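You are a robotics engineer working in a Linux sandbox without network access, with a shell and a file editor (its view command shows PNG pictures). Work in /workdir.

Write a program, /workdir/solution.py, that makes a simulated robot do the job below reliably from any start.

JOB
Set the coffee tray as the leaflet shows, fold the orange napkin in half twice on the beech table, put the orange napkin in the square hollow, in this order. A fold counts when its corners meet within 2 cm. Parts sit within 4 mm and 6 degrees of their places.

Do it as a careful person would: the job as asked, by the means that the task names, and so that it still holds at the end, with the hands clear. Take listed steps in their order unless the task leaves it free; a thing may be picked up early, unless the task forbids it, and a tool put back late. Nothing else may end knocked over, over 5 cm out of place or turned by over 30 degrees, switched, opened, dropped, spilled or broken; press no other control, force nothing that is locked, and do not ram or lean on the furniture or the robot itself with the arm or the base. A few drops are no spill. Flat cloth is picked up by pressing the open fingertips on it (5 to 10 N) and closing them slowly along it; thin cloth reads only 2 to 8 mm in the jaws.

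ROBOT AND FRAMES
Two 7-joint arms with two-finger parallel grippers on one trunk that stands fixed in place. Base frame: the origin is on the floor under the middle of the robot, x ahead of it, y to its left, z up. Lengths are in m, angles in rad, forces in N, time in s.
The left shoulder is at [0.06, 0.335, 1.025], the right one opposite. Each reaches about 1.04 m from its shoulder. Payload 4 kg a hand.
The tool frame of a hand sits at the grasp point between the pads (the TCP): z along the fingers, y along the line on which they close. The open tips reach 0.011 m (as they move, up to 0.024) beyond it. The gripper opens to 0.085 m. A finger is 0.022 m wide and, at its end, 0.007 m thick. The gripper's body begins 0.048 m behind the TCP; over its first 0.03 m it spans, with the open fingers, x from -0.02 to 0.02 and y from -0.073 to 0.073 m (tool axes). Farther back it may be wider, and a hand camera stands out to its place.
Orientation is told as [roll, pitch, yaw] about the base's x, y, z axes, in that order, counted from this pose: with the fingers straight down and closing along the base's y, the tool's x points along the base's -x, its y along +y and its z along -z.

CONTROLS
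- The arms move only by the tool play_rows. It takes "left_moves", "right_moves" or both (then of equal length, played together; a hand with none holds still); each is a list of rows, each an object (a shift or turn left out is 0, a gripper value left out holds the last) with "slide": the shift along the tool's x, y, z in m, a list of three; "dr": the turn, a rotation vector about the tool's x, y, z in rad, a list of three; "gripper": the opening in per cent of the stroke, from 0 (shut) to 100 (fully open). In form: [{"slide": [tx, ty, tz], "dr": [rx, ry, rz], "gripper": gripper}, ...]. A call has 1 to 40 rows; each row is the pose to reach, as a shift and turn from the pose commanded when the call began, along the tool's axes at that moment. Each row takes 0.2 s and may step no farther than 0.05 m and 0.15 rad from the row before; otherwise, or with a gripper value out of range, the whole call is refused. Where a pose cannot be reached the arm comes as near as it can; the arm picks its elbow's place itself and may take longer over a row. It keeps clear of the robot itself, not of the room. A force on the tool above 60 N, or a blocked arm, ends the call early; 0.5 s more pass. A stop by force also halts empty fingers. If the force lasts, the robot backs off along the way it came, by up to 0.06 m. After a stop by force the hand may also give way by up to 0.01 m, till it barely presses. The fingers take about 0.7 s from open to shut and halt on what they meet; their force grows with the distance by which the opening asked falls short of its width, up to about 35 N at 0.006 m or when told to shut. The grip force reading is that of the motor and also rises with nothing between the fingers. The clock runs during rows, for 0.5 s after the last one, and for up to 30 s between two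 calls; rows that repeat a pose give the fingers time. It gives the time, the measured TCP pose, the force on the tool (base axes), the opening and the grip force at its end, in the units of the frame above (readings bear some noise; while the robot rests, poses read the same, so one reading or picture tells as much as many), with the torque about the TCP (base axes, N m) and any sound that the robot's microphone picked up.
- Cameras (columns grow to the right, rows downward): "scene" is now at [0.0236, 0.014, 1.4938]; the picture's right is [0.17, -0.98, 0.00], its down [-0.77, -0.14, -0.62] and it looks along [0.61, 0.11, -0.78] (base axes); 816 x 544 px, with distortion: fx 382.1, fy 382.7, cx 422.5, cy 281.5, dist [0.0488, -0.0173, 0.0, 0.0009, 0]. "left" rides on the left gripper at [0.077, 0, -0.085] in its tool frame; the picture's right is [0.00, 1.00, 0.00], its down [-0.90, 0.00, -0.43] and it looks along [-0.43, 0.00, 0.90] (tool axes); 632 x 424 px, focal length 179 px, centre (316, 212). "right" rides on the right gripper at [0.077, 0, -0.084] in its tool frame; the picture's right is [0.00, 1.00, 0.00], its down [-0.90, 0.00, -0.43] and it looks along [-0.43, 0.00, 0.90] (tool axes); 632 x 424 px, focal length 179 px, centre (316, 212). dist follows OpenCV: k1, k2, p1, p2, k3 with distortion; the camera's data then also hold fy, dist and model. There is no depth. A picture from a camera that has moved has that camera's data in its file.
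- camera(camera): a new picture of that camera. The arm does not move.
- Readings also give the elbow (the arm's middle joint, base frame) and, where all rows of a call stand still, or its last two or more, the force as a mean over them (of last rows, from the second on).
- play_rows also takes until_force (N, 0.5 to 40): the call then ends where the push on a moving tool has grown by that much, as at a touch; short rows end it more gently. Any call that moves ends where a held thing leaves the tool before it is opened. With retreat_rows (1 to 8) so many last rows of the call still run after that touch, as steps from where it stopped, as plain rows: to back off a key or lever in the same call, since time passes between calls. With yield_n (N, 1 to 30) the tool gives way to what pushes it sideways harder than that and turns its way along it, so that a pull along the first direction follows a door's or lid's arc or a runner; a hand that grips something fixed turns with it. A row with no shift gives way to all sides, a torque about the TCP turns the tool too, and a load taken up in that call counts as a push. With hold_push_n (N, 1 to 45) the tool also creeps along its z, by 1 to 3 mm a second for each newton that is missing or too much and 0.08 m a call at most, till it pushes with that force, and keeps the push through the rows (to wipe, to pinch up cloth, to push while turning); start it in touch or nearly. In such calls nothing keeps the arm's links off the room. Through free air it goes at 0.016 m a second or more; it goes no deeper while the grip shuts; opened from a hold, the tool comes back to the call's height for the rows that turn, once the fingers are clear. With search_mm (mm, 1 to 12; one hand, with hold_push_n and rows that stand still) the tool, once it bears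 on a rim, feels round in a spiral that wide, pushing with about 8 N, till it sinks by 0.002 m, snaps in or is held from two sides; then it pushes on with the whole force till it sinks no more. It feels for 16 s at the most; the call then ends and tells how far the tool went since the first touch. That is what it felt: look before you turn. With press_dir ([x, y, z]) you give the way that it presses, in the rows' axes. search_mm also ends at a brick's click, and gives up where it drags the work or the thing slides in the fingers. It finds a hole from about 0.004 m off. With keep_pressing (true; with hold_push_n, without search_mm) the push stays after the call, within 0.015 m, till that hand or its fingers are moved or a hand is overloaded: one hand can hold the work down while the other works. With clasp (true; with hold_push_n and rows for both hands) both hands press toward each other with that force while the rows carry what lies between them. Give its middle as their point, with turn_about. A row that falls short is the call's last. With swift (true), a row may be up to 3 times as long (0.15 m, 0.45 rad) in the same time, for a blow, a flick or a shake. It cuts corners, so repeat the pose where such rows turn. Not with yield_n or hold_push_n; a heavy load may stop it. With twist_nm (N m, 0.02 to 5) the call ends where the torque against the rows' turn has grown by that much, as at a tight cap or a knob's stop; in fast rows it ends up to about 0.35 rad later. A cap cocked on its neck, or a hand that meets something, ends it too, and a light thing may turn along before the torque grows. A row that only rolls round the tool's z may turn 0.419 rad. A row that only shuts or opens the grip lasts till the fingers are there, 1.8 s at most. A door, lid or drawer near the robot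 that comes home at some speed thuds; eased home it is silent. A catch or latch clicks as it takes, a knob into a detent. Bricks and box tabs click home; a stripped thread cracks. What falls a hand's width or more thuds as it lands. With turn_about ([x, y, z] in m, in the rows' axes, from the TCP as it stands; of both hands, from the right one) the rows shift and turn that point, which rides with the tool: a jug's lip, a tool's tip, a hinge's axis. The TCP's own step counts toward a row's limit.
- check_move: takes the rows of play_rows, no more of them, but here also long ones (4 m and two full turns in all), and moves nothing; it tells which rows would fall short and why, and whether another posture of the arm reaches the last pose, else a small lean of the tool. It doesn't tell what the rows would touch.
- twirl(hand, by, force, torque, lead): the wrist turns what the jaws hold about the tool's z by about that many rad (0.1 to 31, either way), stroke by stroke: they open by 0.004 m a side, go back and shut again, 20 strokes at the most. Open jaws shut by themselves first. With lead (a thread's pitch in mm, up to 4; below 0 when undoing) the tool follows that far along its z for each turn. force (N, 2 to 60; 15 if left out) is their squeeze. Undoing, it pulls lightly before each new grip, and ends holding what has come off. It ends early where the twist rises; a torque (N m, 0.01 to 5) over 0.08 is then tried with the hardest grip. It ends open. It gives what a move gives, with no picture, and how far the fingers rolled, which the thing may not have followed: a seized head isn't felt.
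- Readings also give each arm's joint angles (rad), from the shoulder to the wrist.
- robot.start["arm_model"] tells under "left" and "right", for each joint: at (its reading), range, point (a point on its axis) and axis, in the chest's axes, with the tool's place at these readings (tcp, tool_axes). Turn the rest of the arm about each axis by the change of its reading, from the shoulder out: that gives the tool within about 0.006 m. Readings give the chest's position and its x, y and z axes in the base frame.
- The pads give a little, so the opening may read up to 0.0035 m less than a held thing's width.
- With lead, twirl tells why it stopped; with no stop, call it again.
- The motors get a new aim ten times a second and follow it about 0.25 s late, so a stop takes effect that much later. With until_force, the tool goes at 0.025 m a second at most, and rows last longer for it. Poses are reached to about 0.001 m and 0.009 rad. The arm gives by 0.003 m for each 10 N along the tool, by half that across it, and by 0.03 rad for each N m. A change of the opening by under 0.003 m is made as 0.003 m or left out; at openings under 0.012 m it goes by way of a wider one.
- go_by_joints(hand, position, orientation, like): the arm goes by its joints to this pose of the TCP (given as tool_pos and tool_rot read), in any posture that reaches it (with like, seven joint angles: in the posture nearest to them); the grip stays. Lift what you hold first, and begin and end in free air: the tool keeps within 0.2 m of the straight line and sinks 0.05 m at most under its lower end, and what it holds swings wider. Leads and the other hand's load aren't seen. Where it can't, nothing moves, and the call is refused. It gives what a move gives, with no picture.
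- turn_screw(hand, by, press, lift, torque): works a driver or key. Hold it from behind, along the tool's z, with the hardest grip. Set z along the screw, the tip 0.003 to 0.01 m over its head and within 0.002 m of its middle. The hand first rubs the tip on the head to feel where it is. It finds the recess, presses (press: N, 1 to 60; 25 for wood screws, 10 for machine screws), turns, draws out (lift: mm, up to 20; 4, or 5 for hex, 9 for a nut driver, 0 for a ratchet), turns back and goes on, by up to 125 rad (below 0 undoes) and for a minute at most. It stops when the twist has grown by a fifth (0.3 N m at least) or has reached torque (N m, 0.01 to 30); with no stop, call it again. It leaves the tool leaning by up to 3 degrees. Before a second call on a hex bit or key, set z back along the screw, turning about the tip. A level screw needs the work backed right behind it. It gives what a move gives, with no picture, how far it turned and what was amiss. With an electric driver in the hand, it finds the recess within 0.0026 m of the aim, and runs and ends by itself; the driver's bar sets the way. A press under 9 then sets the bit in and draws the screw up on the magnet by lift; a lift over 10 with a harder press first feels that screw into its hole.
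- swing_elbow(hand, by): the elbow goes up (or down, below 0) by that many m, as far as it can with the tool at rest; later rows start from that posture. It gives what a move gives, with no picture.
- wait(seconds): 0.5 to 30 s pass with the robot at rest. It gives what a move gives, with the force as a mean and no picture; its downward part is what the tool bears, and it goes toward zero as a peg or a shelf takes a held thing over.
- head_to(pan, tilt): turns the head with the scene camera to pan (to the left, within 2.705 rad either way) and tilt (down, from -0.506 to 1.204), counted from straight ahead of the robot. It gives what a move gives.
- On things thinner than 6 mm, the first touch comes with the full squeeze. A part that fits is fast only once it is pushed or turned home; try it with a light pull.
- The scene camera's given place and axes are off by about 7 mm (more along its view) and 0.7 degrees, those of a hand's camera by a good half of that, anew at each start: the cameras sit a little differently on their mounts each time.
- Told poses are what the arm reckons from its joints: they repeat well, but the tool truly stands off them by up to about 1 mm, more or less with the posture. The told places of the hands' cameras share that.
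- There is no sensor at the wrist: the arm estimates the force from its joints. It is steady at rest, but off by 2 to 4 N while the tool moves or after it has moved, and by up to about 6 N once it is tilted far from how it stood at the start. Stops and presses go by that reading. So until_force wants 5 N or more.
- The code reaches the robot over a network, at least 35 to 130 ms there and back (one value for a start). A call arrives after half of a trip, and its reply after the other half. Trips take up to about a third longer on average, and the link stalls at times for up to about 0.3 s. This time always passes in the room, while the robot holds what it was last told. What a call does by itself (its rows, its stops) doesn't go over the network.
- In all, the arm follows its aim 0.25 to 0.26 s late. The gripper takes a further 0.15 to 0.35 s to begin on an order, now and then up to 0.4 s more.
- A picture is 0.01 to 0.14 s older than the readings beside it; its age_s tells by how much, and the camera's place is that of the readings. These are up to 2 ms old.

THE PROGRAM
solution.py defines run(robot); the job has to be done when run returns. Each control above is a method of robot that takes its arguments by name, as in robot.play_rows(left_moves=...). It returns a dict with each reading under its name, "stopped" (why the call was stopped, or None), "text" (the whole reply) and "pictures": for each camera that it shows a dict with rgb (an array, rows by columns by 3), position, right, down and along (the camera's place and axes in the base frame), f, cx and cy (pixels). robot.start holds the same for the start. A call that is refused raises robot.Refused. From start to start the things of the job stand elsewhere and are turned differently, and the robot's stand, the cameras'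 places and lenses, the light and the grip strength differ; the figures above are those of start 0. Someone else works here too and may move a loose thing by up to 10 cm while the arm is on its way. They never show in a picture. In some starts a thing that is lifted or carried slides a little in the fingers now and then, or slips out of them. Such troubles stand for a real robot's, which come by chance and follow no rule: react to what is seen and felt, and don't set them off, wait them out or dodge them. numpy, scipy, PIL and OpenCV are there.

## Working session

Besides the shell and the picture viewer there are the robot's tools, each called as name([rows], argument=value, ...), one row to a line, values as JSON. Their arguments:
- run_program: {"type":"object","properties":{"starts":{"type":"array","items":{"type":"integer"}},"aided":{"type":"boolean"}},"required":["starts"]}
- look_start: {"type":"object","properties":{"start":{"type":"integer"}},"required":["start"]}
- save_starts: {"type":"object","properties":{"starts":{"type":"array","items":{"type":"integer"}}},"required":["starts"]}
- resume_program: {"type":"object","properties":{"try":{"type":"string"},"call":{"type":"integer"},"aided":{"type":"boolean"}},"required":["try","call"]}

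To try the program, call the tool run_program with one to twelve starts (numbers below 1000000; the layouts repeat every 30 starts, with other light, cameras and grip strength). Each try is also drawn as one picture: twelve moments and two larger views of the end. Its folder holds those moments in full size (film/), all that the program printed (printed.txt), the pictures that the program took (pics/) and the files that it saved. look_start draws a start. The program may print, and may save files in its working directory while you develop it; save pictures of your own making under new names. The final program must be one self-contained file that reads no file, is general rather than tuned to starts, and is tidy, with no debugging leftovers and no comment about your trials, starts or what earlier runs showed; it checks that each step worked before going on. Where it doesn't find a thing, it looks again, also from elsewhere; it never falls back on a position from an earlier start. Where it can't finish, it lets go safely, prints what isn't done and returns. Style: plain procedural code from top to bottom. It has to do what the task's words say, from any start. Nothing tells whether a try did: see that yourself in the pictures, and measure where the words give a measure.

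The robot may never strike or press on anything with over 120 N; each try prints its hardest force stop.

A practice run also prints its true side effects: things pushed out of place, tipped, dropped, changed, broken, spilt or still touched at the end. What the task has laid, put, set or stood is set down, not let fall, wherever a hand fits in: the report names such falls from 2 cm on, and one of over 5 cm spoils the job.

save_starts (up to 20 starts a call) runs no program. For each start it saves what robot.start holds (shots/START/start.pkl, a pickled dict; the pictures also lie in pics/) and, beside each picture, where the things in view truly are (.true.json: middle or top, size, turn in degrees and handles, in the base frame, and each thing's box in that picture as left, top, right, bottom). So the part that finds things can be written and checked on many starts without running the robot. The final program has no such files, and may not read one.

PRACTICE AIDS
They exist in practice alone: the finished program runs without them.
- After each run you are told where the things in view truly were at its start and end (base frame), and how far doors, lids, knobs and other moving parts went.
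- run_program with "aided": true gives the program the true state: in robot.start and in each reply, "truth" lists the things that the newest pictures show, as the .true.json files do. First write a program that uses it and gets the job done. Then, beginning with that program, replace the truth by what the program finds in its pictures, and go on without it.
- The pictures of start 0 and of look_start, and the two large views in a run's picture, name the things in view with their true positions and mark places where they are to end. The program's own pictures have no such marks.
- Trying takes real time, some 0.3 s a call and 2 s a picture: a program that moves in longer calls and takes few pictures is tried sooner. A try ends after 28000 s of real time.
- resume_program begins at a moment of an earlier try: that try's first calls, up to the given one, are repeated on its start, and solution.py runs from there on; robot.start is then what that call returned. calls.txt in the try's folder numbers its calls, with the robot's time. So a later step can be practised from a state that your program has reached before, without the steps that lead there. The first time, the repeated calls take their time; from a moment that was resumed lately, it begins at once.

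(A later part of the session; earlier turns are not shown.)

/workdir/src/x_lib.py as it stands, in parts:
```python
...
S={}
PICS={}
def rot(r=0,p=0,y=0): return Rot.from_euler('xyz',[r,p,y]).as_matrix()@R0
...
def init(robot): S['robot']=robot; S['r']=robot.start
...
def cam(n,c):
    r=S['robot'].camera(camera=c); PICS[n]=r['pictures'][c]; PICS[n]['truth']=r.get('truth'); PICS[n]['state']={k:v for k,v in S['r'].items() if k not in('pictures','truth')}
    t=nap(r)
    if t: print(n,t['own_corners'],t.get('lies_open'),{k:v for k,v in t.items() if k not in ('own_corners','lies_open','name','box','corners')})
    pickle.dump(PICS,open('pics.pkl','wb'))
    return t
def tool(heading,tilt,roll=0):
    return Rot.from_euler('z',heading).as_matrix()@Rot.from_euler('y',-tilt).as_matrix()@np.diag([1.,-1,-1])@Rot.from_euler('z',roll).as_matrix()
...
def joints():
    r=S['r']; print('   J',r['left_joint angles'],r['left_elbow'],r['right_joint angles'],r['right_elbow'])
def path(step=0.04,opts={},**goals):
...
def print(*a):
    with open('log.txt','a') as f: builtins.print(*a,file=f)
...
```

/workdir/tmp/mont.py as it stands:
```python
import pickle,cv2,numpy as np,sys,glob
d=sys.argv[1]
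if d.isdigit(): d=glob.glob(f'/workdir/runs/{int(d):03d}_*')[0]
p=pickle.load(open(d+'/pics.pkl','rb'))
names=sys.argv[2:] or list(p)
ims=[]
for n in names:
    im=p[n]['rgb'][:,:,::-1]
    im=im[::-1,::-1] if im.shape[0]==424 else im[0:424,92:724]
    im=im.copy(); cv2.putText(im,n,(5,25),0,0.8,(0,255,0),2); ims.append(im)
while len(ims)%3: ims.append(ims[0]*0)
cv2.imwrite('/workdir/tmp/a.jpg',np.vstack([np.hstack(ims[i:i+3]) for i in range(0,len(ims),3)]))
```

```bash
cd /workdir; grep -v "^[lr][0-9]" runs/008_start4/log.txt | sed -E 's/ r\[[^]]*\]//g' | grep -v "   J" | cut -c1-190; python3 tmp/mont.py 8 s0 l2 s2 l3 r3 s4 l5 l6 s7
```

```text
t0 [[0.505, -0.003, 0.745], [0.463, 0.274, 0.739], [0.755, 0.305, 0.741], [0.77, 0.016, 0.741]] 0.96 {'centre': [0.617, 0.148, 0.742], 'top_z': 0.754}
[90.6] play 5.6s left p[0.7398, 0.2845, 0.7671] F[3.0, -0.3, -2.0] w0.038 g0.1 right p[0.7475, 0.023, 0.7672] F[-0.3, -0.6, 0.0] w0.038 g0.1 None []
[94.0] play 10.2s left p[0.7421, 0.2847, 0.7658] F[0.7, -1.2, 8.0] w0.002 g26.8 None []
[97.3] play 11.5s right p[0.7471, 0.0267, 0.7664] F[-3.4, 1.1, 7.6] w0.002 g23.7 None []
[99.1] play 7.8s left p[0.7838, 0.2405, 0.7656] F[0.8, -1.4, 3.3] w0.002 g26.6 right p[0.7783, -0.0214, 0.7665] F[-2.4, 3.8, 3.1] w0.002 g24.3 None []
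[101.8] play 10.0s left p[0.784, 0.2407, 0.7652] F[2.3, -1.4, 0.7] w0.038 g0.0 right p[0.7781, -0.021, 0.7654] F[-1.4, -0.7, 0.3] w0.038 g0.0 None []
[106.5] play 7.0s left p[0.5484, 0.4998, 0.9951] F[1.1, -0.1, -0.9] w0.0428 g0.1 right p[0.5516, -0.3028, 0.9981] F[-1.1, -1.1, 0.8] w0.0428 g0.1 None []
t1 [[0.527, -0.041, 0.741], [0.522, 0.246, 0.741], [0.799, 0.262, 0.741], [0.802, -0.025, 0.741]] 0.95 {'centre': [0.666, 0.108, 0.742], 'top_z': 0.752}
[109.7] play 4.1s left p[0.5358, 0.2231, 0.7687] F[2.4, 0.8, -0.8] w0.038 g0.0 right p[0.5418, -0.0186, 0.7679] F[0.4, -0.4, 0.7] w0.038 g0.1 None []
[113.2] play 12.7s left p[0.5375, 0.2228, 0.7667] F[1.6, 0.6, 6.0] w0.002 g26.3 None []
[121.2] play 31.8s right p[0.5439, -0.0172, 0.767] F[0.7, 1.0, 6.9] w0.002 g10.8 None []
[124.2] play 18.0s left p[0.566, 0.2232, 0.8972] F[2.9, -3.7, -1.2] w0.002 g26.3 right p[0.5704, -0.0183, 0.8965] F[-1.7, 0.8, -0.3] w0.002 g11.2 None []
s1 [[0.557, -0.035, 0.871], [0.559, 0.243, 0.874], [0.708, 0.247, 0.741], [0.698, -0.038, 0.741]] 0.5 {'centre': [0.607, 0.1, 0.789], 'top_z': 0.887}
[126.4] play 10.9s left p[0.6457, 0.2243, 0.8377] F[1.8, -1.4, -1.4] w0.002 g26.0 right p[0.6498, -0.0161, 0.8372] F[-1.1, 1.5, -0.1] w0.002 g11.0 None []
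s2 [[0.637, -0.033, 0.812], [0.638, 0.244, 0.814], [0.707, 0.247, 0.741], [0.698, -0.038, 0.741]] 0.42 {'centre': [0.641, 0.101, 0.762], 'top_z': 0.828}
[128.9] play 15.1s left p[0.6937, 0.2236, 0.7722] F[3.0, -0.8, -0.3] w0.002 g25.8 right p[0.683, -0.0151, 0.7724] F[-1.0, -0.4, 0.4] w0.002 g10.9 None []
s3 [[0.67, -0.032, 0.747], [0.684, 0.242, 0.748], [0.718, 0.244, 0.741], [0.706, -0.043, 0.743]] 0.42 {'centre': [0.659, 0.1, 0.744], 'top_z': 0.762}
[131.0] play 10.2s left p[0.6938, 0.2238, 0.7723] F[3.1, -0.4, -0.3] w0.038 g0.0 right p[0.6829, -0.0149, 0.7728] F[-1.4, -1.4, -1.1] w0.038 g0.1 None []
[134.2] play 5.0s left p[0.5506, 0.4997, 1.0006] F[0.7, -0.2, -2.2] w0.0428 g0.2 right p[0.5499, -0.3009, 0.9991] F[-0.8, -2.0, 0.5] w0.0432 g0.1 None []
s4 [[0.667, -0.038, 0.744], [0.679, 0.247, 0.744], [0.718, 0.244, 0.741], [0.706, -0.044, 0.742]] 0.42 {'centre': [0.659, 0.1, 0.744], 'top_z': 0.762}
[137.1] play 4.6s left p[0.6339, 0.2299, 0.7661] F[1.9, 1.5, -1.0] w0.0508 g0.0 None []
[146.1] play 48.4s left p[0.6362, 0.2284, 0.7663] F[2.5, -0.7, 5.6] w0.0075 g3.8 None []
[150.7] play 29.0s left p[0.625, -0.0188, 0.7726] F[1.0, -0.2, 5.6] w0.004 g33.9 None []
s6 [[0.654, -0.035, 0.742], [0.642, -0.037, 0.764], [0.686, 0.024, 0.753], [0.704, -0.038, 0.742]] 0.2 {'centre': [0.65, 0.027, 0.747], 'top_z': 0.778}
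[153.4] play 14.0s left p[0.6252, -0.0193, 0.7744] F[0.4, -1.6, -0.6] w0.0424 g0.0 None []
[157.2] play 7.6s left p[0.5499, 0.5022, 0.9921] F[2.2, -0.2, 0.1] w0.0424 g0.1 right p[0.55, -0.3002, 0.9998] F[0.6, -1.8, 1.7] w0.0432 g0.0 None []
s7 [[0.654, -0.037, 0.742], [0.647, -0.052, 0.741], [0.705, -0.051, 0.759], [0.704, -0.039, 0.741]] 0.23 {'centre': [0.65, 0.023, 0.746], 'top_z': 0.762}
```

View /workdir/tmp/a.jpg

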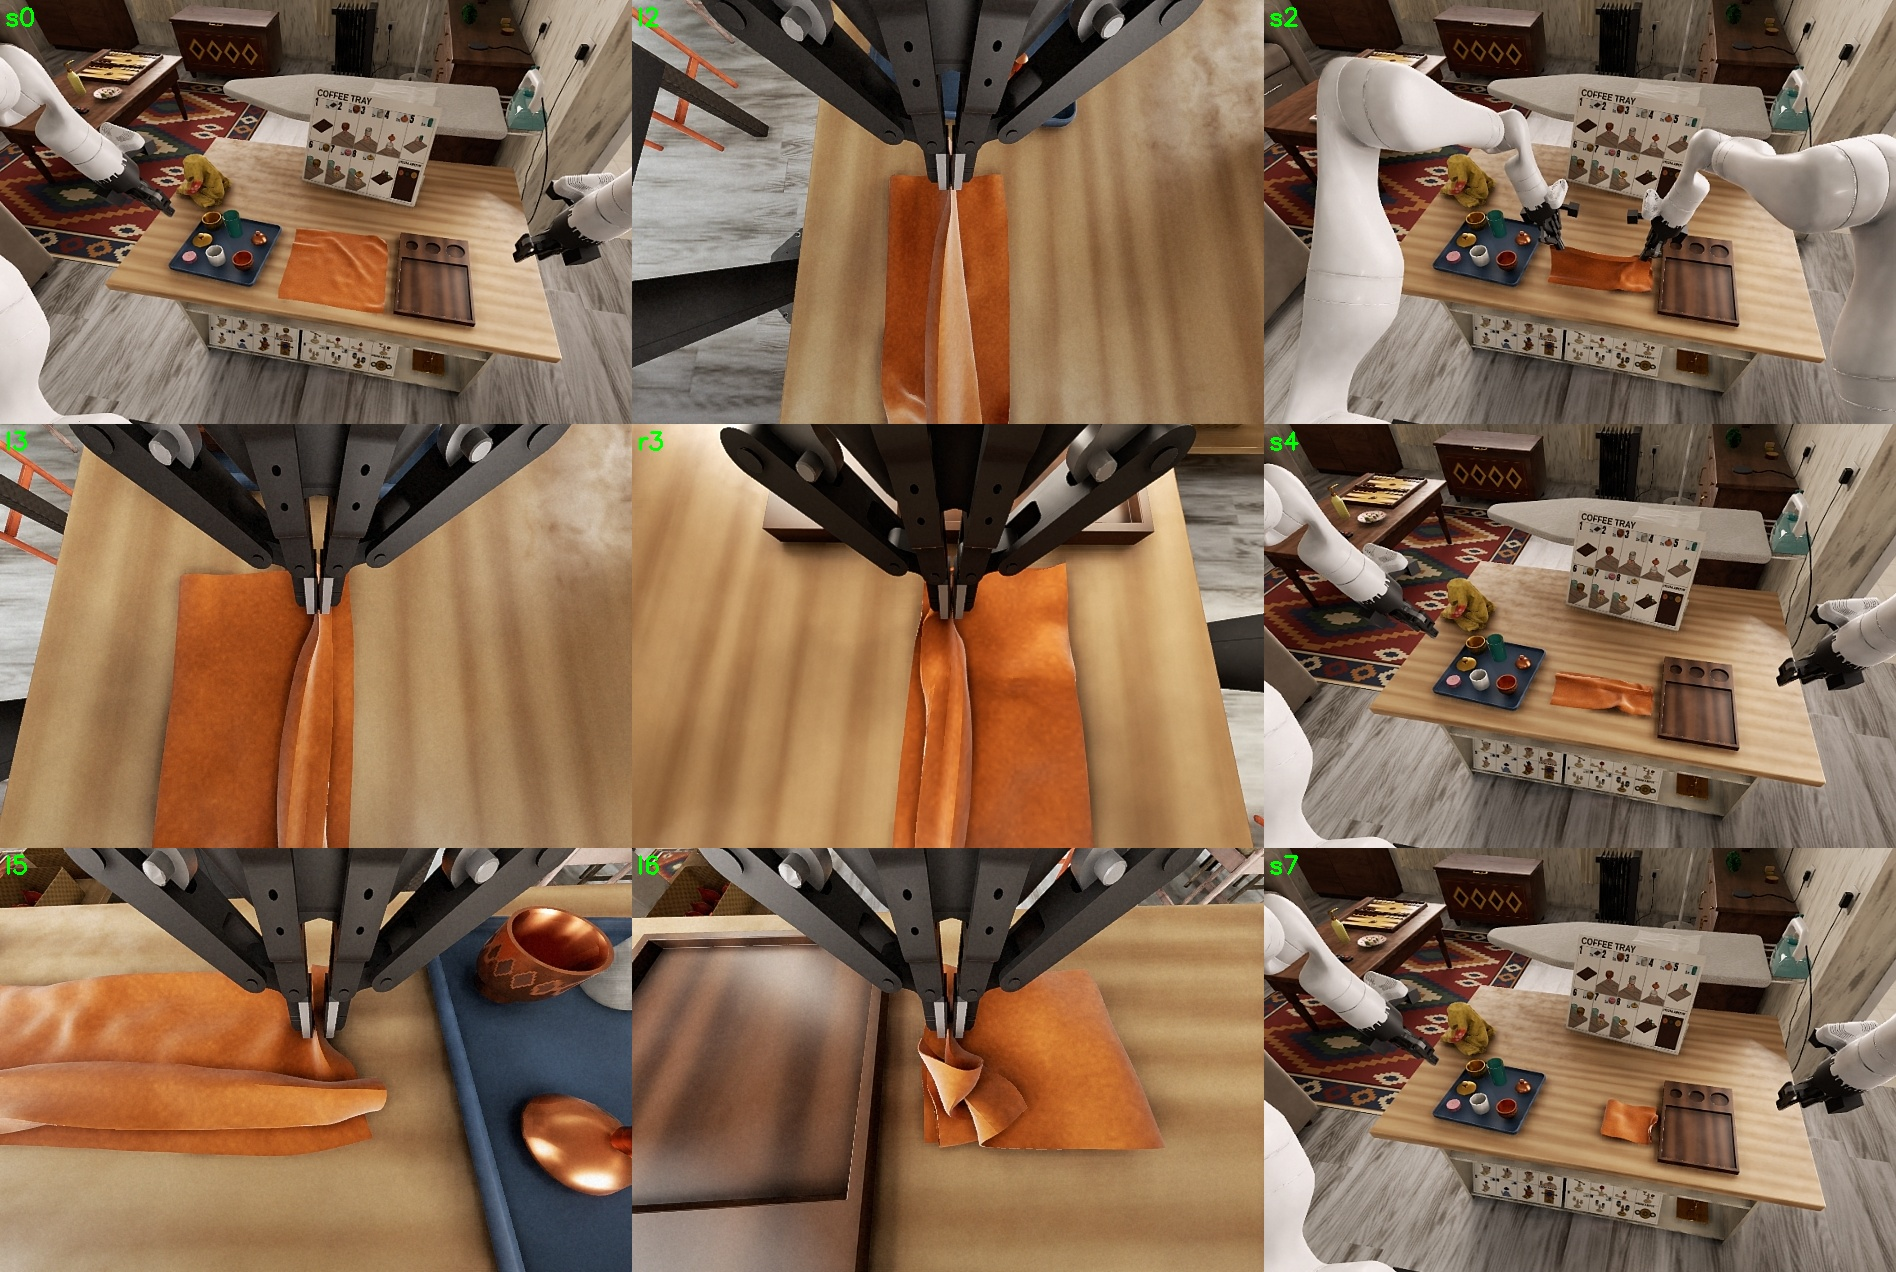

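```bash
cd /workdir; cat > src/x5.py <<'E'
def view(target,heading,tilt,dist,off=0.35):
    R=tool(heading,tilt)
    a=0.445-off
    d=R@np.array([-np.sin(a),0,np.cos(a)])
    return np.array(target)-d*dist-R@np.array([0.077,0,-0.085]),R,100
def run(robot):
    init(robot)
    th={t['name']:t for t in robot.start['truth']}
    a=np.radians(th['beech table']['yaw']+90); u=np.array([np.cos(a),np.sin(a),0]); v=np.array([-u[1],u[0],0])
    o=np.array(th['beech table']['top'])
    blue=o-0.2*u+0.33*v; wal=o-0.17*u-0.3*v
    for c in ('left','right','scene'): PICS[c+'0']=robot.start['pictures'][c]; PICS[c+'0']['truth']=robot.start['truth']; PICS[c+'0']['state']={k:v for k,v in S['r'].items() if k not in('pictures','truth')}
    for i,(hl,tl,hr,tr,d) in enumerate([(2.6,-0.3,2.6,-0.3,0.3),(1.5,0.0,1.5,0.35,0.28),(0.3,0.15,0.3,0.15,0.28),(-0.9,0.55,-0.3,0.6,0.26)]):
        path(left=[view(blue,a+hl,tl,d)],right=[view(wal,a+hr,tr,d)]);joints()
        cam(f'left{i+1}','left');cam(f'right{i+1}','right')
    cam('scene1','scene')
    P=lambda n:np.array(th[n]['centre'])
    path(left=[view(P('copper cup holder'),a-0.3,0.5,0.19,0.0)],right=[view(wal+0.075*u,a+0.9,0.3,0.19,0.1)]);cam('left5','left');cam('right5','right')
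    path(left=[view(P('brass dish lid'),a+0.3,0.3,0.21,0.1)],right=[view(wal+0.075*u,a+0.3,0.4,0.17,0.5)]);cam('left6','left');cam('right6','right')
    if abs(a)<0.1 and S['r']['clock']>0:
        R=rot(0,-0.9,0)
        path(left=[([0.5,blue[1],0.95],rot(0,0,-1.6),100),([0.5,blue[1]-0.04,0.95],R,100),([0.53,blue[1]-0.04,0.815],R,100)]);joints();cam('left7','left')
        path(left=[([0.53,blue[1]+0.13,0.815],R,100)]);cam('left8','left')
        path(left=[([0.53,blue[1]+0.13,0.95],R,100),([0.6,o[1]+0.1,0.95],tool(1.57,0),100)],right=[([0.6,o[1]-0.25,1.0],tool(0.9,0.9),100),([0.6,o[1]-0.12,1.05],tool(1.57,1.57),100)]);joints();cam('right7','right')
        path(left=[([0.6,o[1]+0.1,0.95],tool(1.57,0),0)]*8);cam('right8','right')
        path(left=[([0.6,o[1]+0.1,0.95],tool(0,0),0)]);cam('right9','right')
E
cat src/x_lib.py src/x5.py > solution.py
```

```text
(no output)
```

run_program(starts=[0,3,9,13,17,26], aided=true)

```text
start 0: the program ran to its end; ended at 37 s after 29 calls; force stops 0; side effects: none; picture: runs/009_start0/film.png
truly, at the start (base frame, m): copper cup holder middle [0.625, 0.381, 0.763], turned -91.0 degrees; porcelain cup middle [0.626, 0.466, 0.765], turned -91.0 degrees; copper dome middle [0.735, 0.38, 0.763], turned -91.0 degrees; teal tumbler middle [0.746, 0.463, 0.781], turned -91.0 degrees; brass sweet dish middle [0.762, 0.544, 0.761], turned -91.0 degrees; pink sweet middle [0.612, 0.547, 0.752], turned -91.0 degrees; brass dish lid middle [0.687, 0.545, 0.76], turned -91.0 degrees; orange napkin middle [0.672, 0.165, 0.762], its own corners [[0.668, 0.162, 0.74], [0.771, 0.199, 0.741], [0.711, 0.127, 0.783], [0.548, 0.16, 0.741]], 22% lying open; beech table top [0.88, 0.13, 0.74], turned -90.0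 degrees; square hollow top [0.632, -0.17, 0.748], turned -90.0 degrees; blue cup tray middle [0.686, 0.46, 0.747], turned -91.0 degrees; walnut coffee tray middle [0.68, -0.17, 0.748], turned -90.0 degrees
truly, at the end (base frame, m): copper cup holder middle [0.625, 0.381, 0.763], turned -91.0 degrees; porcelain cup middle [0.626, 0.466, 0.765], turned -91.0 degrees; copper dome middle [0.735, 0.38, 0.763], turned -91.0 degrees; teal tumbler middle [0.746, 0.463, 0.781], turned -91.0 degrees; brass sweet dish middle [0.762, 0.544, 0.761], turned -91.0 degrees; pink sweet middle [0.612, 0.547, 0.752], turned -91.0 degrees; brass dish lid middle [0.687, 0.545, 0.76], turned -91.0 degrees; orange napkin middle [0.672, 0.165, 0.762], its own corners [[0.668, 0.162, 0.74], [0.771, 0.199, 0.741], [0.711, 0.127, 0.783], [0.548, 0.16, 0.741]], 22% lying open; beech table top [0.88, 0.13, 0.74], turned -90.0 degrees; square hollow top [0.632, -0.17, 0.748], turned -90.0 degrees; blue cup tray middle [0.686, 0.46, 0.747], turned -91.0 degrees; walnut coffee tray middle [0.68, -0.17, 0.748], turned -90.0 degrees

start 3: the program ran to its end; ended at 11 s after 19 calls; force stops 0; side effects: none; picture: runs/009_start3/film.png
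truly, at the start (base frame, m): copper cup holder middle [0.579, -0.339, 0.763], turned 73.0 degrees; porcelain cup middle [0.614, -0.254, 0.765], turned -133.0 degrees; copper dome middle [0.636, -0.391, 0.763], turned -133.0 degrees; teal tumbler middle [0.7, -0.338, 0.781], turned -133.0 degrees; brass sweet dish middle [0.767, -0.288, 0.761], turned -133.0 degrees; pink sweet middle [0.658, -0.185, 0.752], turned -133.0 degrees; brass dish lid middle [0.713, -0.237, 0.76], turned -133.0 degrees; orange napkin middle [0.418, -0.575, 0.761], its own corners [[0.41, -0.58, 0.744], [0.501, -0.63, 0.742], [0.35, -0.576, 0.765], [0.296, -0.519, 0.741]], 24% lying open; beech table top [0.573, -0.672, 0.74], turned -135.0 degrees; coffee leaflet middle [0.687, -0.847, 0.873], turned -148.0 degrees; blue cup tray middle [0.654, -0.298, 0.747], turned -133.0 degrees; walnut coffee tray middle [0.219, -0.743, 0.748], turned -135.0 degrees
truly, at the end (base frame, m): copper cup holder middle [0.579, -0.339, 0.763], turned 73.0 degrees; porcelain cup middle [0.614, -0.254, 0.765], turned -133.0 degrees; copper dome middle [0.636, -0.391, 0.763], turned -133.0 degrees; teal tumbler middle [0.7, -0.338, 0.781], turned -133.0 degrees; brass sweet dish middle [0.767, -0.288, 0.761], turned -133.0 degrees; pink sweet middle [0.658, -0.185, 0.752], turned -133.0 degrees; brass dish lid middle [0.713, -0.237, 0.76], turned -133.0 degrees; orange napkin middle [0.418, -0.575, 0.761], its own corners [[0.41, -0.58, 0.744], [0.501, -0.63, 0.742], [0.35, -0.576, 0.765], [0.296, -0.519, 0.741]], 24% lying open; beech table top [0.573, -0.672, 0.74], turned -135.0 degrees; square hollow top [0.185, -0.709, 0.748], turned -135.0 degrees; walnut coffee tray middle [0.219, -0.743, 0.748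], turned -135.0 degrees; blue cup tray middle [0.654, -0.298, 0.747], turned -133.0 degrees; coffee leaflet middle [0.687, -0.847, 0.873], turned -148.0 degrees; yellow t-shirt middle [0.968, -0.354, 0.775], its own corners (two of the hem, then the upper outer ends) [[0.919, -0.432, 0.754], [0.989, -0.382, 0.742], [1.068, -0.355, 0.741], [0.876, -0.318, 0.744]], the middle of its top edge [0.999, -0.264, 0.744], 22% lying open

start 9: the program ran to its end; ended at 37 s after 29 calls; force stops 0; side effects: none; picture: runs/009_start9/film.png
truly, at the start (base frame, m): copper cup holder middle [0.635, 0.377, 0.763], turned -79.0 degrees; porcelain cup middle [0.632, 0.444, 0.765], turned 105.0 degrees; copper dome middle [0.743, 0.398, 0.763], turned -79.0 degrees; teal tumbler middle [0.737, 0.481, 0.781], turned -79.0 degrees; brass sweet dish middle [0.736, 0.565, 0.761], turned -79.0 degrees; pink sweet middle [0.589, 0.536, 0.752], turned -79.0 degrees; brass dish lid middle [0.662, 0.55, 0.76], turned -79.0 degrees; orange napkin middle [0.625, 0.118, 0.758], its own corners [[0.629, 0.132, 0.741], [0.71, 0.124, 0.741], [0.582, 0.242, 0.741], [0.497, 0.082, 0.741]], 30% lying open; beech table top [0.88, 0.13, 0.74], turned -90.0 degrees; square hollow top [0.632, -0.17, 0.748], turned -90.0 degrees; walnut coffee tray middle [0.68, -0.17, 0.748], turned -90.0 degrees; blue cup tray middle [0.679, 0.467, 0.747], turned -79.0 degrees
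truly, at the end (base frame, m): copper cup holder middle [0.635, 0.377, 0.763], turned -79.0 degrees; porcelain cup middle [0.632, 0.444, 0.765], turned 105.0 degrees; copper dome middle [0.743, 0.398, 0.763], turned -79.0 degrees; teal tumbler middle [0.737, 0.481, 0.781], turned -79.0 degrees; brass sweet dish middle [0.736, 0.565, 0.761], turned -79.0 degrees; pink sweet middle [0.589, 0.536, 0.752], turned -79.0 degrees; brass dish lid middle [0.662, 0.55, 0.76], turned -79.0 degrees; orange napkin middle [0.625, 0.118, 0.758], its own corners [[0.629, 0.132, 0.741], [0.71, 0.124, 0.741], [0.582, 0.242, 0.741], [0.497, 0.082, 0.741]], 30% lying open; beech table top [0.88, 0.13, 0.74], turned -90.0 degrees; square hollow top [0.632, -0.17, 0.748], turned -90.0 degrees; blue cup tray middle [0.679, 0.467, 0.747], turned -79.0 degrees; walnut coffee tray middle [0.68, -0.17, 0.748], turned -90.0 degrees

start 13: the program ran to its end; ended at 33 s after 29 calls; force stops 0; side effects: none; picture: runs/009_start13/film.png
truly, at the start (base frame, m): copper cup holder middle [0.633, 0.339, 0.763], turned -89.0 degrees; porcelain cup middle [0.632, 0.424, 0.765], turned -89.0 degrees; copper dome middle [0.743, 0.34, 0.763], turned -89.0 degrees; teal tumbler middle [0.752, 0.423, 0.781], turned -89.0 degrees; brass sweet dish middle [0.766, 0.506, 0.761], turned -89.0 degrees; pink sweet middle [0.616, 0.503, 0.752], turned -89.0 degrees; brass dish lid middle [0.691, 0.505, 0.76], turned -89.0 degrees; orange napkin middle [0.727, 0.055, 0.76], its own corners [[0.708, 0.045, 0.741], [0.806, 0.076, 0.741], [0.67, 0.008, 0.768], [0.664, -0.004, 0.741]], 20% lying open; beech table top [0.88, 0.08, 0.74], turned -90.0 degrees; square hollow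 top [0.632, -0.22, 0.748], turned -90.0 degrees; walnut coffee tray middle [0.68, -0.22, 0.748], turned -90.0 degrees; blue cup tray middle [0.692, 0.42, 0.747], turned -89.0 degrees
truly, at the end (base frame, m): copper cup holder middle [0.633, 0.339, 0.763], turned -89.0 degrees; porcelain cup middle [0.632, 0.424, 0.765], turned -89.0 degrees; copper dome middle [0.743, 0.34, 0.763], turned -89.0 degrees; teal tumbler middle [0.752, 0.423, 0.781], turned -89.0 degrees; brass sweet dish middle [0.766, 0.506, 0.761], turned -89.0 degrees; pink sweet middle [0.616, 0.503, 0.752], turned -89.0 degrees; brass dish lid middle [0.691, 0.505, 0.76], turned -89.0 degrees; orange napkin middle [0.727, 0.055, 0.76], its own corners [[0.708, 0.045, 0.741], [0.806, 0.076, 0.741], [0.67, 0.008, 0.768], [0.664, -0.004, 0.741]], 20% lying open; beech table top [0.88, 0.08, 0.74], turned -90.0 degrees; square hollow top [0.632, -0.22, 0.748], turned -90.0 degrees; blue cup tray middle [0.692, 0.42, 0.747], turned -89.0 degrees; walnut coffee tray middle [0.68, -0.22, 0.748], turned -90.0 degrees

start 17: the program ran to its end; ended at 40 s after 29 calls; force stops 0; side effects: none; picture: runs/009_start17/film.png
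truly, at the start (base frame, m): copper cup holder middle [0.657, 0.373, 0.763], turned 132.0 degrees; porcelain cup middle [0.599, 0.475, 0.765], turned 12.0 degrees; copper dome middle [0.738, 0.383, 0.763], turned -85.0 degrees; teal tumbler middle [0.74, 0.467, 0.781], turned -85.0 degrees; brass sweet dish middle [0.747, 0.55, 0.761], turned -85.0 degrees; pink sweet middle [0.598, 0.536, 0.752], turned -85.0 degrees; brass dish lid middle [0.673, 0.543, 0.76], turned -85.0 degrees; orange napkin middle [0.702, 0.151, 0.763], its own corners [[0.692, 0.117, 0.741], [0.805, 0.132, 0.742], [0.728, 0.13, 0.797], [0.58, 0.152, 0.741]], 22% lying open; beech table top [0.88, 0.13, 0.74], turned -90.0 degrees; square hollow top [0.632, -0.17, 0.748], turned -90.0 degrees; blue cup tray middle [0.681, 0.458, 0.747], turned -85.0 degrees
truly, at the end (base frame, m): copper cup holder middle [0.657, 0.373, 0.763], turned 132.0 degrees; porcelain cup middle [0.599, 0.475, 0.765], turned 12.0 degrees; copper dome middle [0.738, 0.383, 0.763], turned -85.0 degrees; teal tumbler middle [0.74, 0.467, 0.781], turned -85.0 degrees; brass sweet dish middle [0.747, 0.55, 0.761], turned -85.0 degrees; pink sweet middle [0.598, 0.536, 0.752], turned -85.0 degrees; brass dish lid middle [0.673, 0.543, 0.76], turned -85.0 degrees; orange napkin middle [0.702, 0.151, 0.763], its own corners [[0.692, 0.117, 0.741], [0.805, 0.132, 0.742], [0.728, 0.13, 0.797], [0.58, 0.152, 0.741]], 22% lying open; beech table top [0.88, 0.13, 0.74], turned -90.0 degrees; square hollow top [0.632, -0.17, 0.748], turned -90.0 degrees; blue cup tray middle [0.681, 0.458, 0.747], turned -85.0 degrees; walnut coffee tray middle [0.68, -0.17, 0.748], turned -90.0 degrees

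start 26: the program ran to its end; ended at 35 s after 29 calls; force stops 0; side effects: none; picture: runs/009_start26/film.png
truly, at the start (base frame, m): copper cup holder middle [0.631, 0.476, 0.763], turned -78.0 degrees; porcelain cup middle [0.613, 0.559, 0.765], turned -78.0 degrees; copper dome middle [0.739, 0.499, 0.763], turned -78.0 degrees; teal tumbler middle [0.731, 0.583, 0.781], turned -78.0 degrees; brass sweet dish middle [0.728, 0.666, 0.761], turned -78.0 degrees; pink sweet middle [0.581, 0.634, 0.752], turned -78.0 degrees; brass dish lid middle [0.655, 0.65, 0.76], turned -78.0 degrees; orange napkin middle [0.651, 0.265, 0.757], its own corners [[0.65, 0.302, 0.741], [0.756, 0.312, 0.745], [0.686, 0.195, 0.741], [0.541, 0.295, 0.741]], 22% lying open; beech table top [0.88, 0.23, 0.74], turned -90.0 degrees; square hollow top [0.632, -0.07, 0.748], turned -90.0 degrees; blue cup tray middle [0.673, 0.567, 0.747], turned -78.0 degrees; walnut coffee tray middle [0.68, -0.07, 0.748], turned -90.0 degrees
truly, at the end (base frame, m): copper cup holder middle [0.631, 0.476, 0.763], turned -78.0 degrees; porcelain cup middle [0.613, 0.559, 0.765], turned -78.0 degrees; copper dome middle [0.739, 0.499, 0.763], turned -78.0 degrees; teal tumbler middle [0.731, 0.583, 0.781], turned -78.0 degrees; brass sweet dish middle [0.728, 0.666, 0.761], turned -78.0 degrees; pink sweet middle [0.581, 0.634, 0.752], turned -78.0 degrees; brass dish lid middle [0.655, 0.65, 0.76], turned -78.0 degrees; orange napkin middle [0.651, 0.265, 0.757], its own corners [[0.65, 0.302, 0.741], [0.756, 0.312, 0.745], [0.686, 0.195, 0.741], [0.541, 0.295, 0.741]], 22% lying open; beech table top [0.88, 0.23, 0.74], turned -90.0 degrees; square hollow top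 [0.632, -0.07, 0.748], turned -90.0 degrees; blue cup tray middle [0.673, 0.567, 0.747], turned -78.0 degrees; walnut coffee tray middle [0.68, -0.07, 0.748], turned -90.0 degrees
```

```bash
cd /workdir; python3 tmp/mont.py runs/009_start9 left5 left6 right5 left7 left8 right6 right7 right8 right9
cat > tmp/cal.py <<'E'
import pickle,cv2,numpy as np,glob,time,itertools
from scipy.spatial.transform import Rotation as Rot
from scipy.optimize import least_squares
R0=np.diag([-1.,1.,-1.])
def rot(r=0,p=0,y=0): return Rot.from_euler('xyz',[r,p,y]).as_matrix()@R0
def axes(p):
    U,_,V=np.linalg.svd(np.column_stack([p['right'],p['down'],p['along']])); return U@V
def calib(pics):
    sift=cv2.SIFT_create(3000,contrastThreshold=0.015,enable_precise_upscale=True)
    F=[]
    for p in pics:
        k,d=sift.detectAndCompute(cv2.cvtColor(p['rgb'],cv2.COLOR_RGB2GRAY),None)
        uv=np.array([q.pt for q in k]); F.append((np.c_[(uv-[p['cx'],p['cy']])/p['f'],np.ones(len(uv))],np.sqrt(d/d.sum(1,keepdims=True))))
    I,J,A,B=[],[],[],[]
    for i,j in itertools.combinations(range(len(pics)),2):
        for m,n in cv2.BFMatcher().knnMatch(F[i][1],F[j][1],k=2):
            if m.distance<0.8*n.distance and np.linalg.norm(F[i][0][m.queryIdx]-F[j][0][m.trainIdx])>0.03:
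                I.append(i);J.append(j);A.append(F[i][0][m.queryIdx]);B.append(F[j][0][m.trainIdx])
    I,J,A,B=map(np.array,(I,J,A,B))
    Rs=np.array([axes(p) for p in pics]); Ps=np.array([p['position'] for p in pics])
    def res(x):
        R=Rs@Rot.from_rotvec(x[3:6]).as_matrix(); P=Ps+Rs@x[:3]
        k=np.r_[x[6:9],0,0,0][:3]
        a=np.einsum('nij,nj->ni',R[I],A+k); b=np.einsum('nij,nj->ni',R[J],B+k); t=P[J]-P[I]
        na=np.einsum('nji,nj->ni',R[J],np.cross(t,a)); nb=np.einsum('nji,nj->ni',R[I],np.cross(t,b))
        return 179*np.sum(np.cross(t,a)*b,1)/np.sqrt((na[:,:2]**2).sum(1)+(nb[:,:2]**2).sum(1))
    out=[]
    for n in (6,9):
        x=np.zeros(n)
        for th in (10,3,1.2):
            ok=abs(res(x))<th
            r=least_squares(lambda x:res(x)[ok],x,loss='cauchy',f_scale=th/3,x_scale=0.01); x=r.x
        sd=np.sqrt(np.diag(np.linalg.inv(r.jac.T@r.jac)))*res(x)[ok].std()
        print('  ',ok.sum(),len(ok),res(x)[ok].std().round(2),(x[:6]*1000).round(1),(x[6:]*179).round(2),(sd*1000).round(1)); out.append(x)
    return out
if __name__=='__main__':
  np.set_printoptions(suppress=True,linewidth=200)
  for d in sorted(glob.glob('runs/009*')):
    p=pickle.load(open(d+'/pics.pkl','rb'))
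    for h in ('left','right'):
        t=time.time();print(d,h); calib([p[f'{h}{i}'] for i in range(7)])
E
python3 tmp/cal.py
```

```text
runs/009_start0 left
   791 2189 0.52 [ 1.6 -2.4 -1.1  2.6 -3.2  5.8] [] [0.1 0.2 0.5 0.4 0.3 0.8]
   793 2189 0.5 [ 1.2 -2.9 -1.3  4.1 -5.7  5.7] [ 1.    0.62 -0.25] [0.2 0.2 0.6 0.6 0.5 0.7 1.1 0.9 1.4]
runs/009_start0 right
   376 1054 0.49 [ 0.6  0.4 -9.3  3.7 -1.   4.2] [] [0.2 0.3 0.8 0.3 0.3 1. ]
   381 1054 0.5 [-0.2  0.1 -9.3  4.4 -1.8  5. ] [ 0.58  0.31 -0.14] [0.2 0.3 1.  0.7 0.5 1.  1.1 1.6 2.6]
runs/009_start13 left
   482 1903 0.51 [ 1.8 -1.   8.1 -7.3 -0.9  5.1] [] [0.1 0.2 0.5 0.3 0.4 1. ]
   484 1903 0.52 [ 1.4 -0.8  8.4 -6.8 -0.1  4.9] [-0.19  0.1  -0.08] [0.1 0.3 0.8 0.8 0.8 1.1 1.4 1.7 2.1]
runs/009_start13 right
   948 2023 0.5 [-1.7  0.8 -1.3  8.4 -6.   2.6] [] [0.2 0.2 0.7 0.3 0.4 1. ]
   946 2023 0.53 [-1.7  0.5 -1.7  9.9 -6.3  4.4] [0.02 0.51 0.67] [0.4 0.3 1.  0.7 0.7 1.2 1.7 1.4 2. ]
runs/009_start17 left
   572 1636 0.47 [ 5.7  1.6 -2.8 -2.  -4.1 -5.5] [] [0.2 0.2 0.6 0.3 0.2 0.7]
   576 1636 0.47 [ 5.1  1.2 -3.4 -0.8 -5.4 -4.8] [ 0.52  0.64 -0.19] [0.3 0.2 0.8 0.4 0.5 0.7 1.2 0.9 1.8]
runs/009_start17 right
   485 1262 0.46 [-0.1  1.8 -1.6 -1.7 11.  -2.9] [] [0.1 0.2 0.6 0.2 0.2 0.7]
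   488 1262 0.48 [-0.1  1.7 -2.  -0.9 11.2 -2.6] [-0.04  0.32  0.07] [0.3 0.3 0.7 0.6 0.6 0.7 1.4 1.4 1.7]
runs/009_start26 left
   844 2297 0.46 [ 0.9  0.9  4.5 -0.  -0.4 -1.2] [] [0.1 0.2 0.4 0.3 0.2 0.6]
   844 2297 0.45 [ 0.3  0.5  4.2  1.7 -1.7 -0.1] [ 0.59  0.71 -0.25] [0.2 0.2 0.6 0.5 0.4 0.7 0.9 0.7 1.6]
runs/009_start26 right
   322 989 0.46 [  0.5   2.7   1.9   3.   -0.2 -12.4] [] [0.2 0.3 0.7 0.4 0.3 0.9]
   322 989 0.44 [ -0.3   2.5   1.5   4.3  -1.2 -11.8] [ 0.69  0.54 -0.29] [0.2 0.2 0.7 0.5 0.4 0.8 1.  1.2 1.8]
runs/009_start3 left
   4612 6106 0.32 [3.6 1.4 4.8 2.1 4.3 0.7] [] [0.2 0.4 0.7 0.3 0.4 0.6]
   4618 6106 0.35 [2.2 1.4 6.5 3.6 0.8 3. ] [ 1.17  0.49 -0.38] [0.3 0.5 1.1 0.5 0.8 0.8 1.  0.8 0.9]
runs/009_start3 right
   2182 3308 0.43 [-0.9 -3.5 -6.5  1.2  8.8 -3.8] [] [0.1 0.4 0.9 0.3 0.4 1. ]
   2174 3308 0.44 [-1.  -3.1 -6.6  1.9  6.2 -3.1] [ 0.73  0.25 -1.15] [0.2 0.5 1.2 1.2 0.9 1.1 1.  1.7 2.7]
runs/009_start9 left
   591 1401 0.49 [-1.   1.  12.4 -0.9  0.3 -6.7] [] [0.1 0.2 0.5 0.4 0.3 0.9]
   586 1401 0.48 [-1.2  0.7 11.8  0.4 -0.5 -6.2] [ 0.28  0.6  -0.18] [0.2 0.2 0.5 0.5 0.5 0.9 1.  0.9 1.4]
runs/009_start9 right
   612 1598 0.47 [ 1.5 -0.6 -6.7 -2.6  1.5  4. ] [] [0.1 0.2 0.6 0.3 0.3 0.7]
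   611 1598 0.46 [ 0.8 -0.7 -7.6 -1.3  0.5  4.6] [0.55 0.38 0.34] [0.2 0.2 0.7 0.4 0.5 0.7 1.  0.8 1.7]
```

View /workdir/tmp/a.jpg

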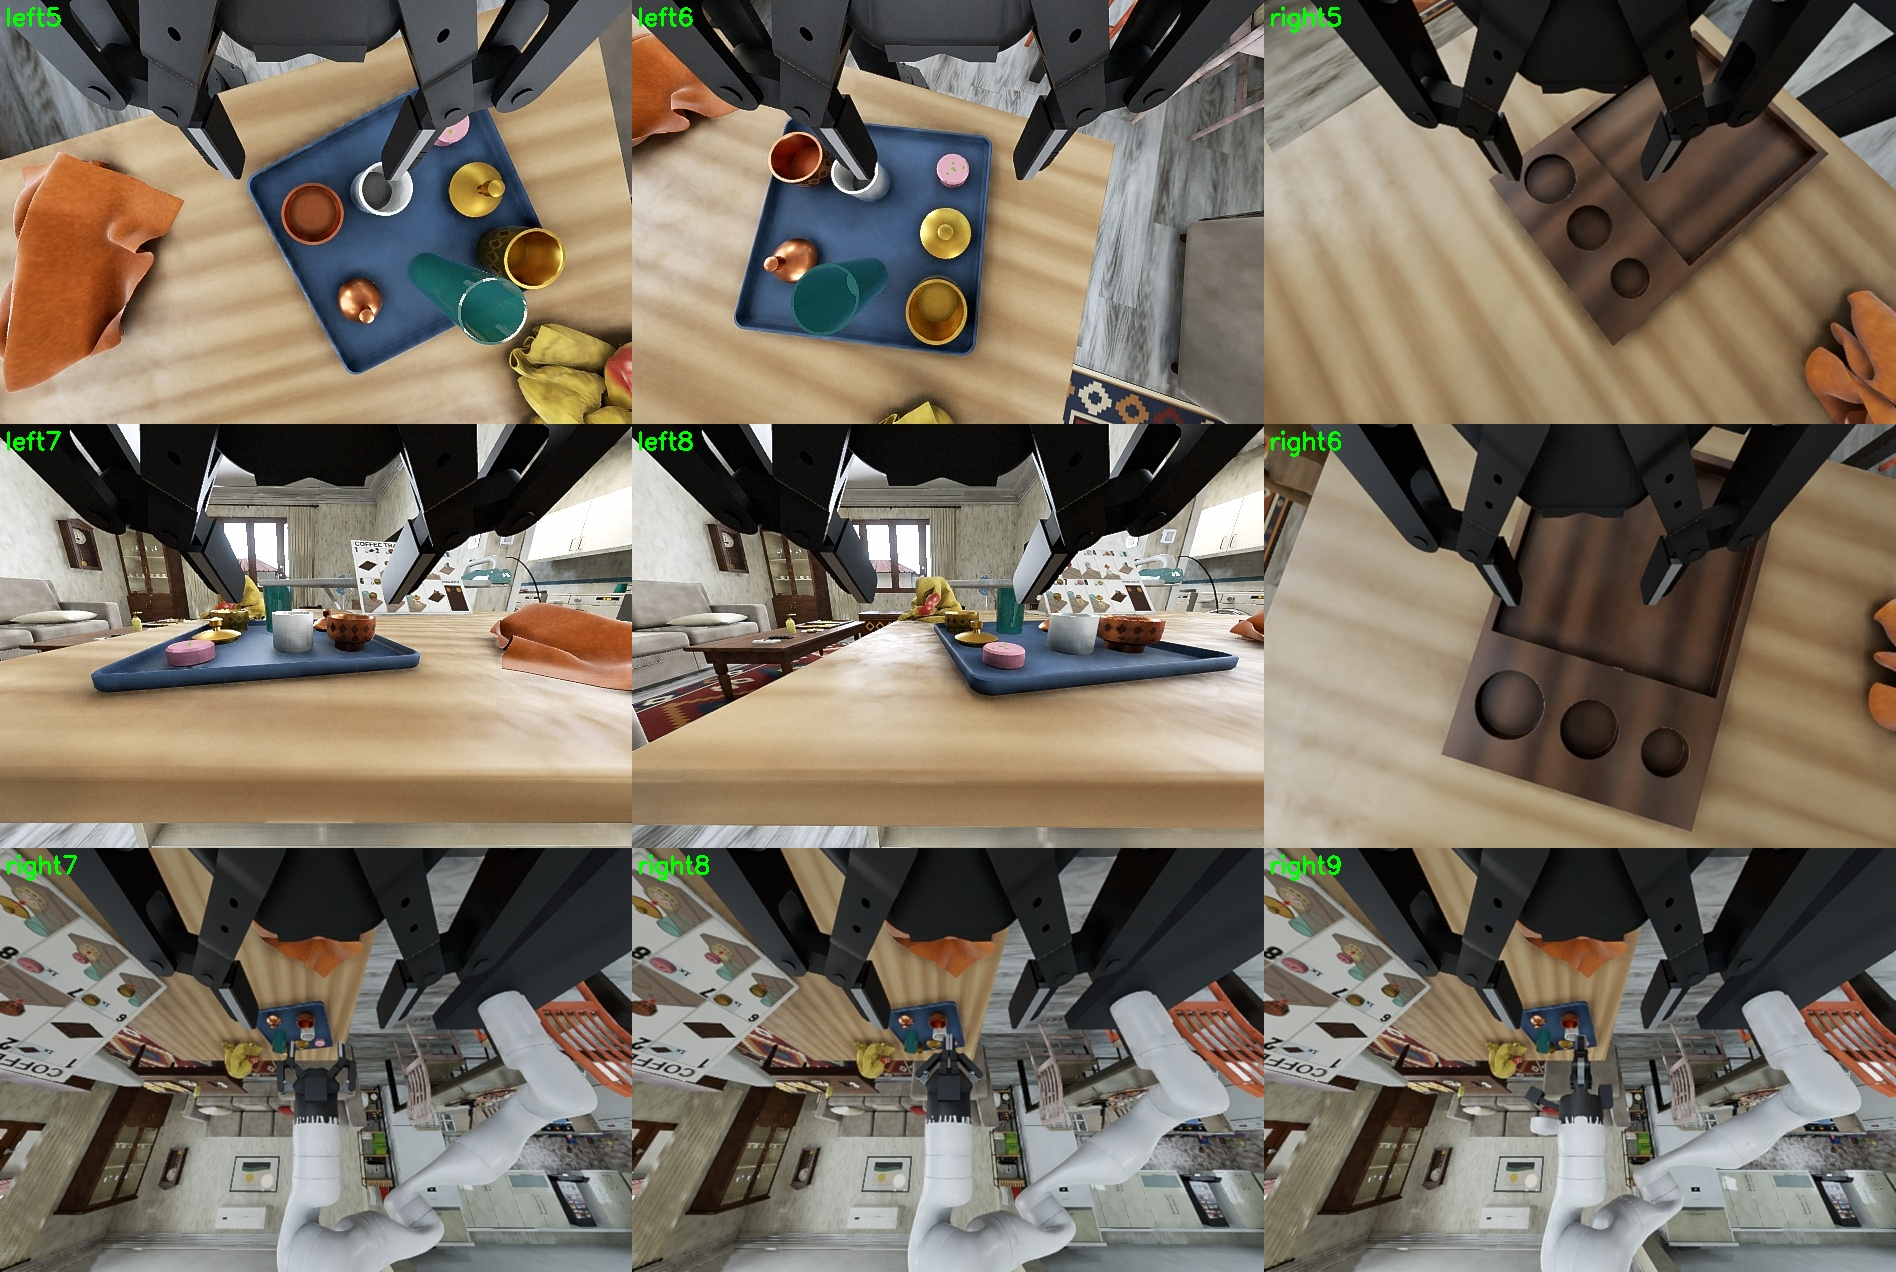

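```bash
cd /workdir; cat > tmp/cal2.py <<'E'
from cal import *
import io,contextlib
def project(pic,P):
    d=np.asarray(P,float)-pic['position']; z=np.maximum(d@pic['along'],1e-3); x=d@pic['right']/z; y=d@pic['down']/z
    return np.stack([pic['f']*x+pic['cx'],pic['f']*y+pic['cy']],-1)
if __name__=='__main__':
  tiles=[];tiles2=[]
  for d in sorted(glob.glob('runs/009*')):
    p=pickle.load(open(d+'/pics.pkl','rb'))
    for q in p.values(): q['cx']-=0.5;q['cy']-=0.5
    for h in ('left','right'):
        with contextlib.redirect_stdout(io.StringIO()): x=calib([p[f'{h}{i}'] for i in range(7)])[0]
        for n,q in p.items():
            if n.startswith(h):
                R=axes(q); q['position']=q['position']+R@x[:3]; R=R@Rot.from_rotvec(x[3:]).as_matrix(); q['right'],q['down'],q['along']=R.T
        q=p[h+'0']; st=q['state']; T=np.array(st[h+'_tool_pos']); R=rot(*st[h+'_tool_rot'])
        im=np.mean([p[f'{h}{i}']['rgb'] for i in range(7)],0).astype(np.uint8)
        row=[]
        for y0 in (-0.0575,0.0325):
            Z,Y=np.meshgrid(np.arange(0.02,-0.01,-0.0001)[:300],y0+np.arange(250)*0.0001,indexing='ij')
            uv=project(q,np.stack([Y*0+0.011,Y,Z],-1)@R.T+T).astype(np.float32)
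            t=cv2.remap(im,uv[...,0],uv[...,1],cv2.INTER_CUBIC)[...,::-1].copy(); t[90,:]=(0,255,0); t[:,150 if y0<0 else 100]=(0,255,0); row.append(t)
        tiles.append(np.hstack(row)[::,::])
    pickle.dump(p,open('tmp/cal_%s.pkl'%d.split('start')[1],'wb'))
  cv2.imwrite('tmp/a.jpg',cv2.resize(np.vstack([np.hstack(tiles[i:i+4]) for i in (0,4,8)]),None,fx=0.8,fy=0.8))
E
PYTHONPATH=tmp python3 tmp/cal2.py
cat > tmp/prof.py <<'E'
from cal2 import *
p={s:pickle.load(open(f'tmp/cal_{s}.pkl','rb')) for s in (0,9,13,17,26)}
names=['copper cup holder','porcelain cup','copper dome','teal tumbler','brass sweet dish','pink sweet','brass dish lid']
sel=[(9,'left7'),(9,'left7'),(26,'left7'),(9,'left8'),(9,'left8'),(9,'left8'),(9,'left8'),(9,'left7')]
tiles=[]
for n,(s,v) in zip(names+[names[-1]],sel):
    th={t['name']:t for t in p[s]['left0']['truth']}; q=p[s][v]; c=np.array(th[n]['centre']); c[2]=0.744
    d=c-q['position']; e=np.cross(d,[0,0,1]); e/=np.linalg.norm(e)
    Z,Y=np.meshgrid(0.08-np.arange(450)*0.0002,-0.04+np.arange(400)*0.0002,indexing='ij')
    uv=project(q,c+Y[...,None]*e+Z[...,None]*np.array([0,0,1])).astype(np.float32)
    t=cv2.remap(q['rgb'],uv[...,0],uv[...,1],cv2.INTER_CUBIC)[...,::-1]; t=(255*(t/255)**0.7).astype(np.uint8).copy()
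    for i in range(0,450,50):
        for j in range(0,400,50): cv2.circle(t,(j,i),1,(0,255,0),-1)
    cv2.putText(t,'%.0f deg'%np.degrees(np.arcsin(-d[2]/np.linalg.norm(d))),(5,20),0,0.6,(0,255,0),2)
    tiles.append(t)
cv2.imwrite('tmp/b.jpg',np.vstack([np.hstack(tiles[:4]),np.hstack(tiles[4:])]))
tiles=[]
for v,ax in (('right7',1),('right8',1),('right9',0)):
    q=p[0][v]; st=q['state']; T=np.array(st['left_tool_pos']); R=rot(*st['left_tool_rot'])
    Z,Y=np.meshgrid(-0.26+np.arange(600)*0.0005,-0.12+np.arange(480)*0.0005,indexing='ij')
    uv=project(q,T+Y[...,None]*R[:,ax]+Z[...,None]*R[:,2]).astype(np.float32)
    t=cv2.remap(q['rgb'],uv[...,0],uv[...,1],cv2.INTER_CUBIC)[...,::-1]; t=(255*(t/255)**0.6).astype(np.uint8).copy()
    for i in range(0,600,40):
        for j in range(0,480,40): cv2.circle(t,(j,i),1,(0,255,0),-1)
    cv2.circle(t,(240,520),4,(0,0,255),-1);tiles.append(t)
cv2.imwrite('tmp/c.jpg',np.hstack(tiles))
E
PYTHONPATH=tmp python3 tmp/prof.py
```

```text
Traceback (most recent call last):
  File "/workdir/tmp/cal2.py", line 1, in <module>
    from cal import *
  File "/workdir/tmp/cal.py", line 1, in <module>
    import pickle,cv2,numpy as np,glob,time,itertools
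ModuleNotFoundError: No module named 'cv2'
Traceback (most recent call last):
  File "/workdir/tmp/prof.py", line 1, in <module>
    from cal2 import *
  File "/workdir/tmp/cal2.py", line 1, in <module>
    from cal import *
  File "/workdir/tmp/cal.py", line 1, in <module>
    import pickle,cv2,numpy as np,glob,time,itertools
ModuleNotFoundError: No module named 'cv2'
```

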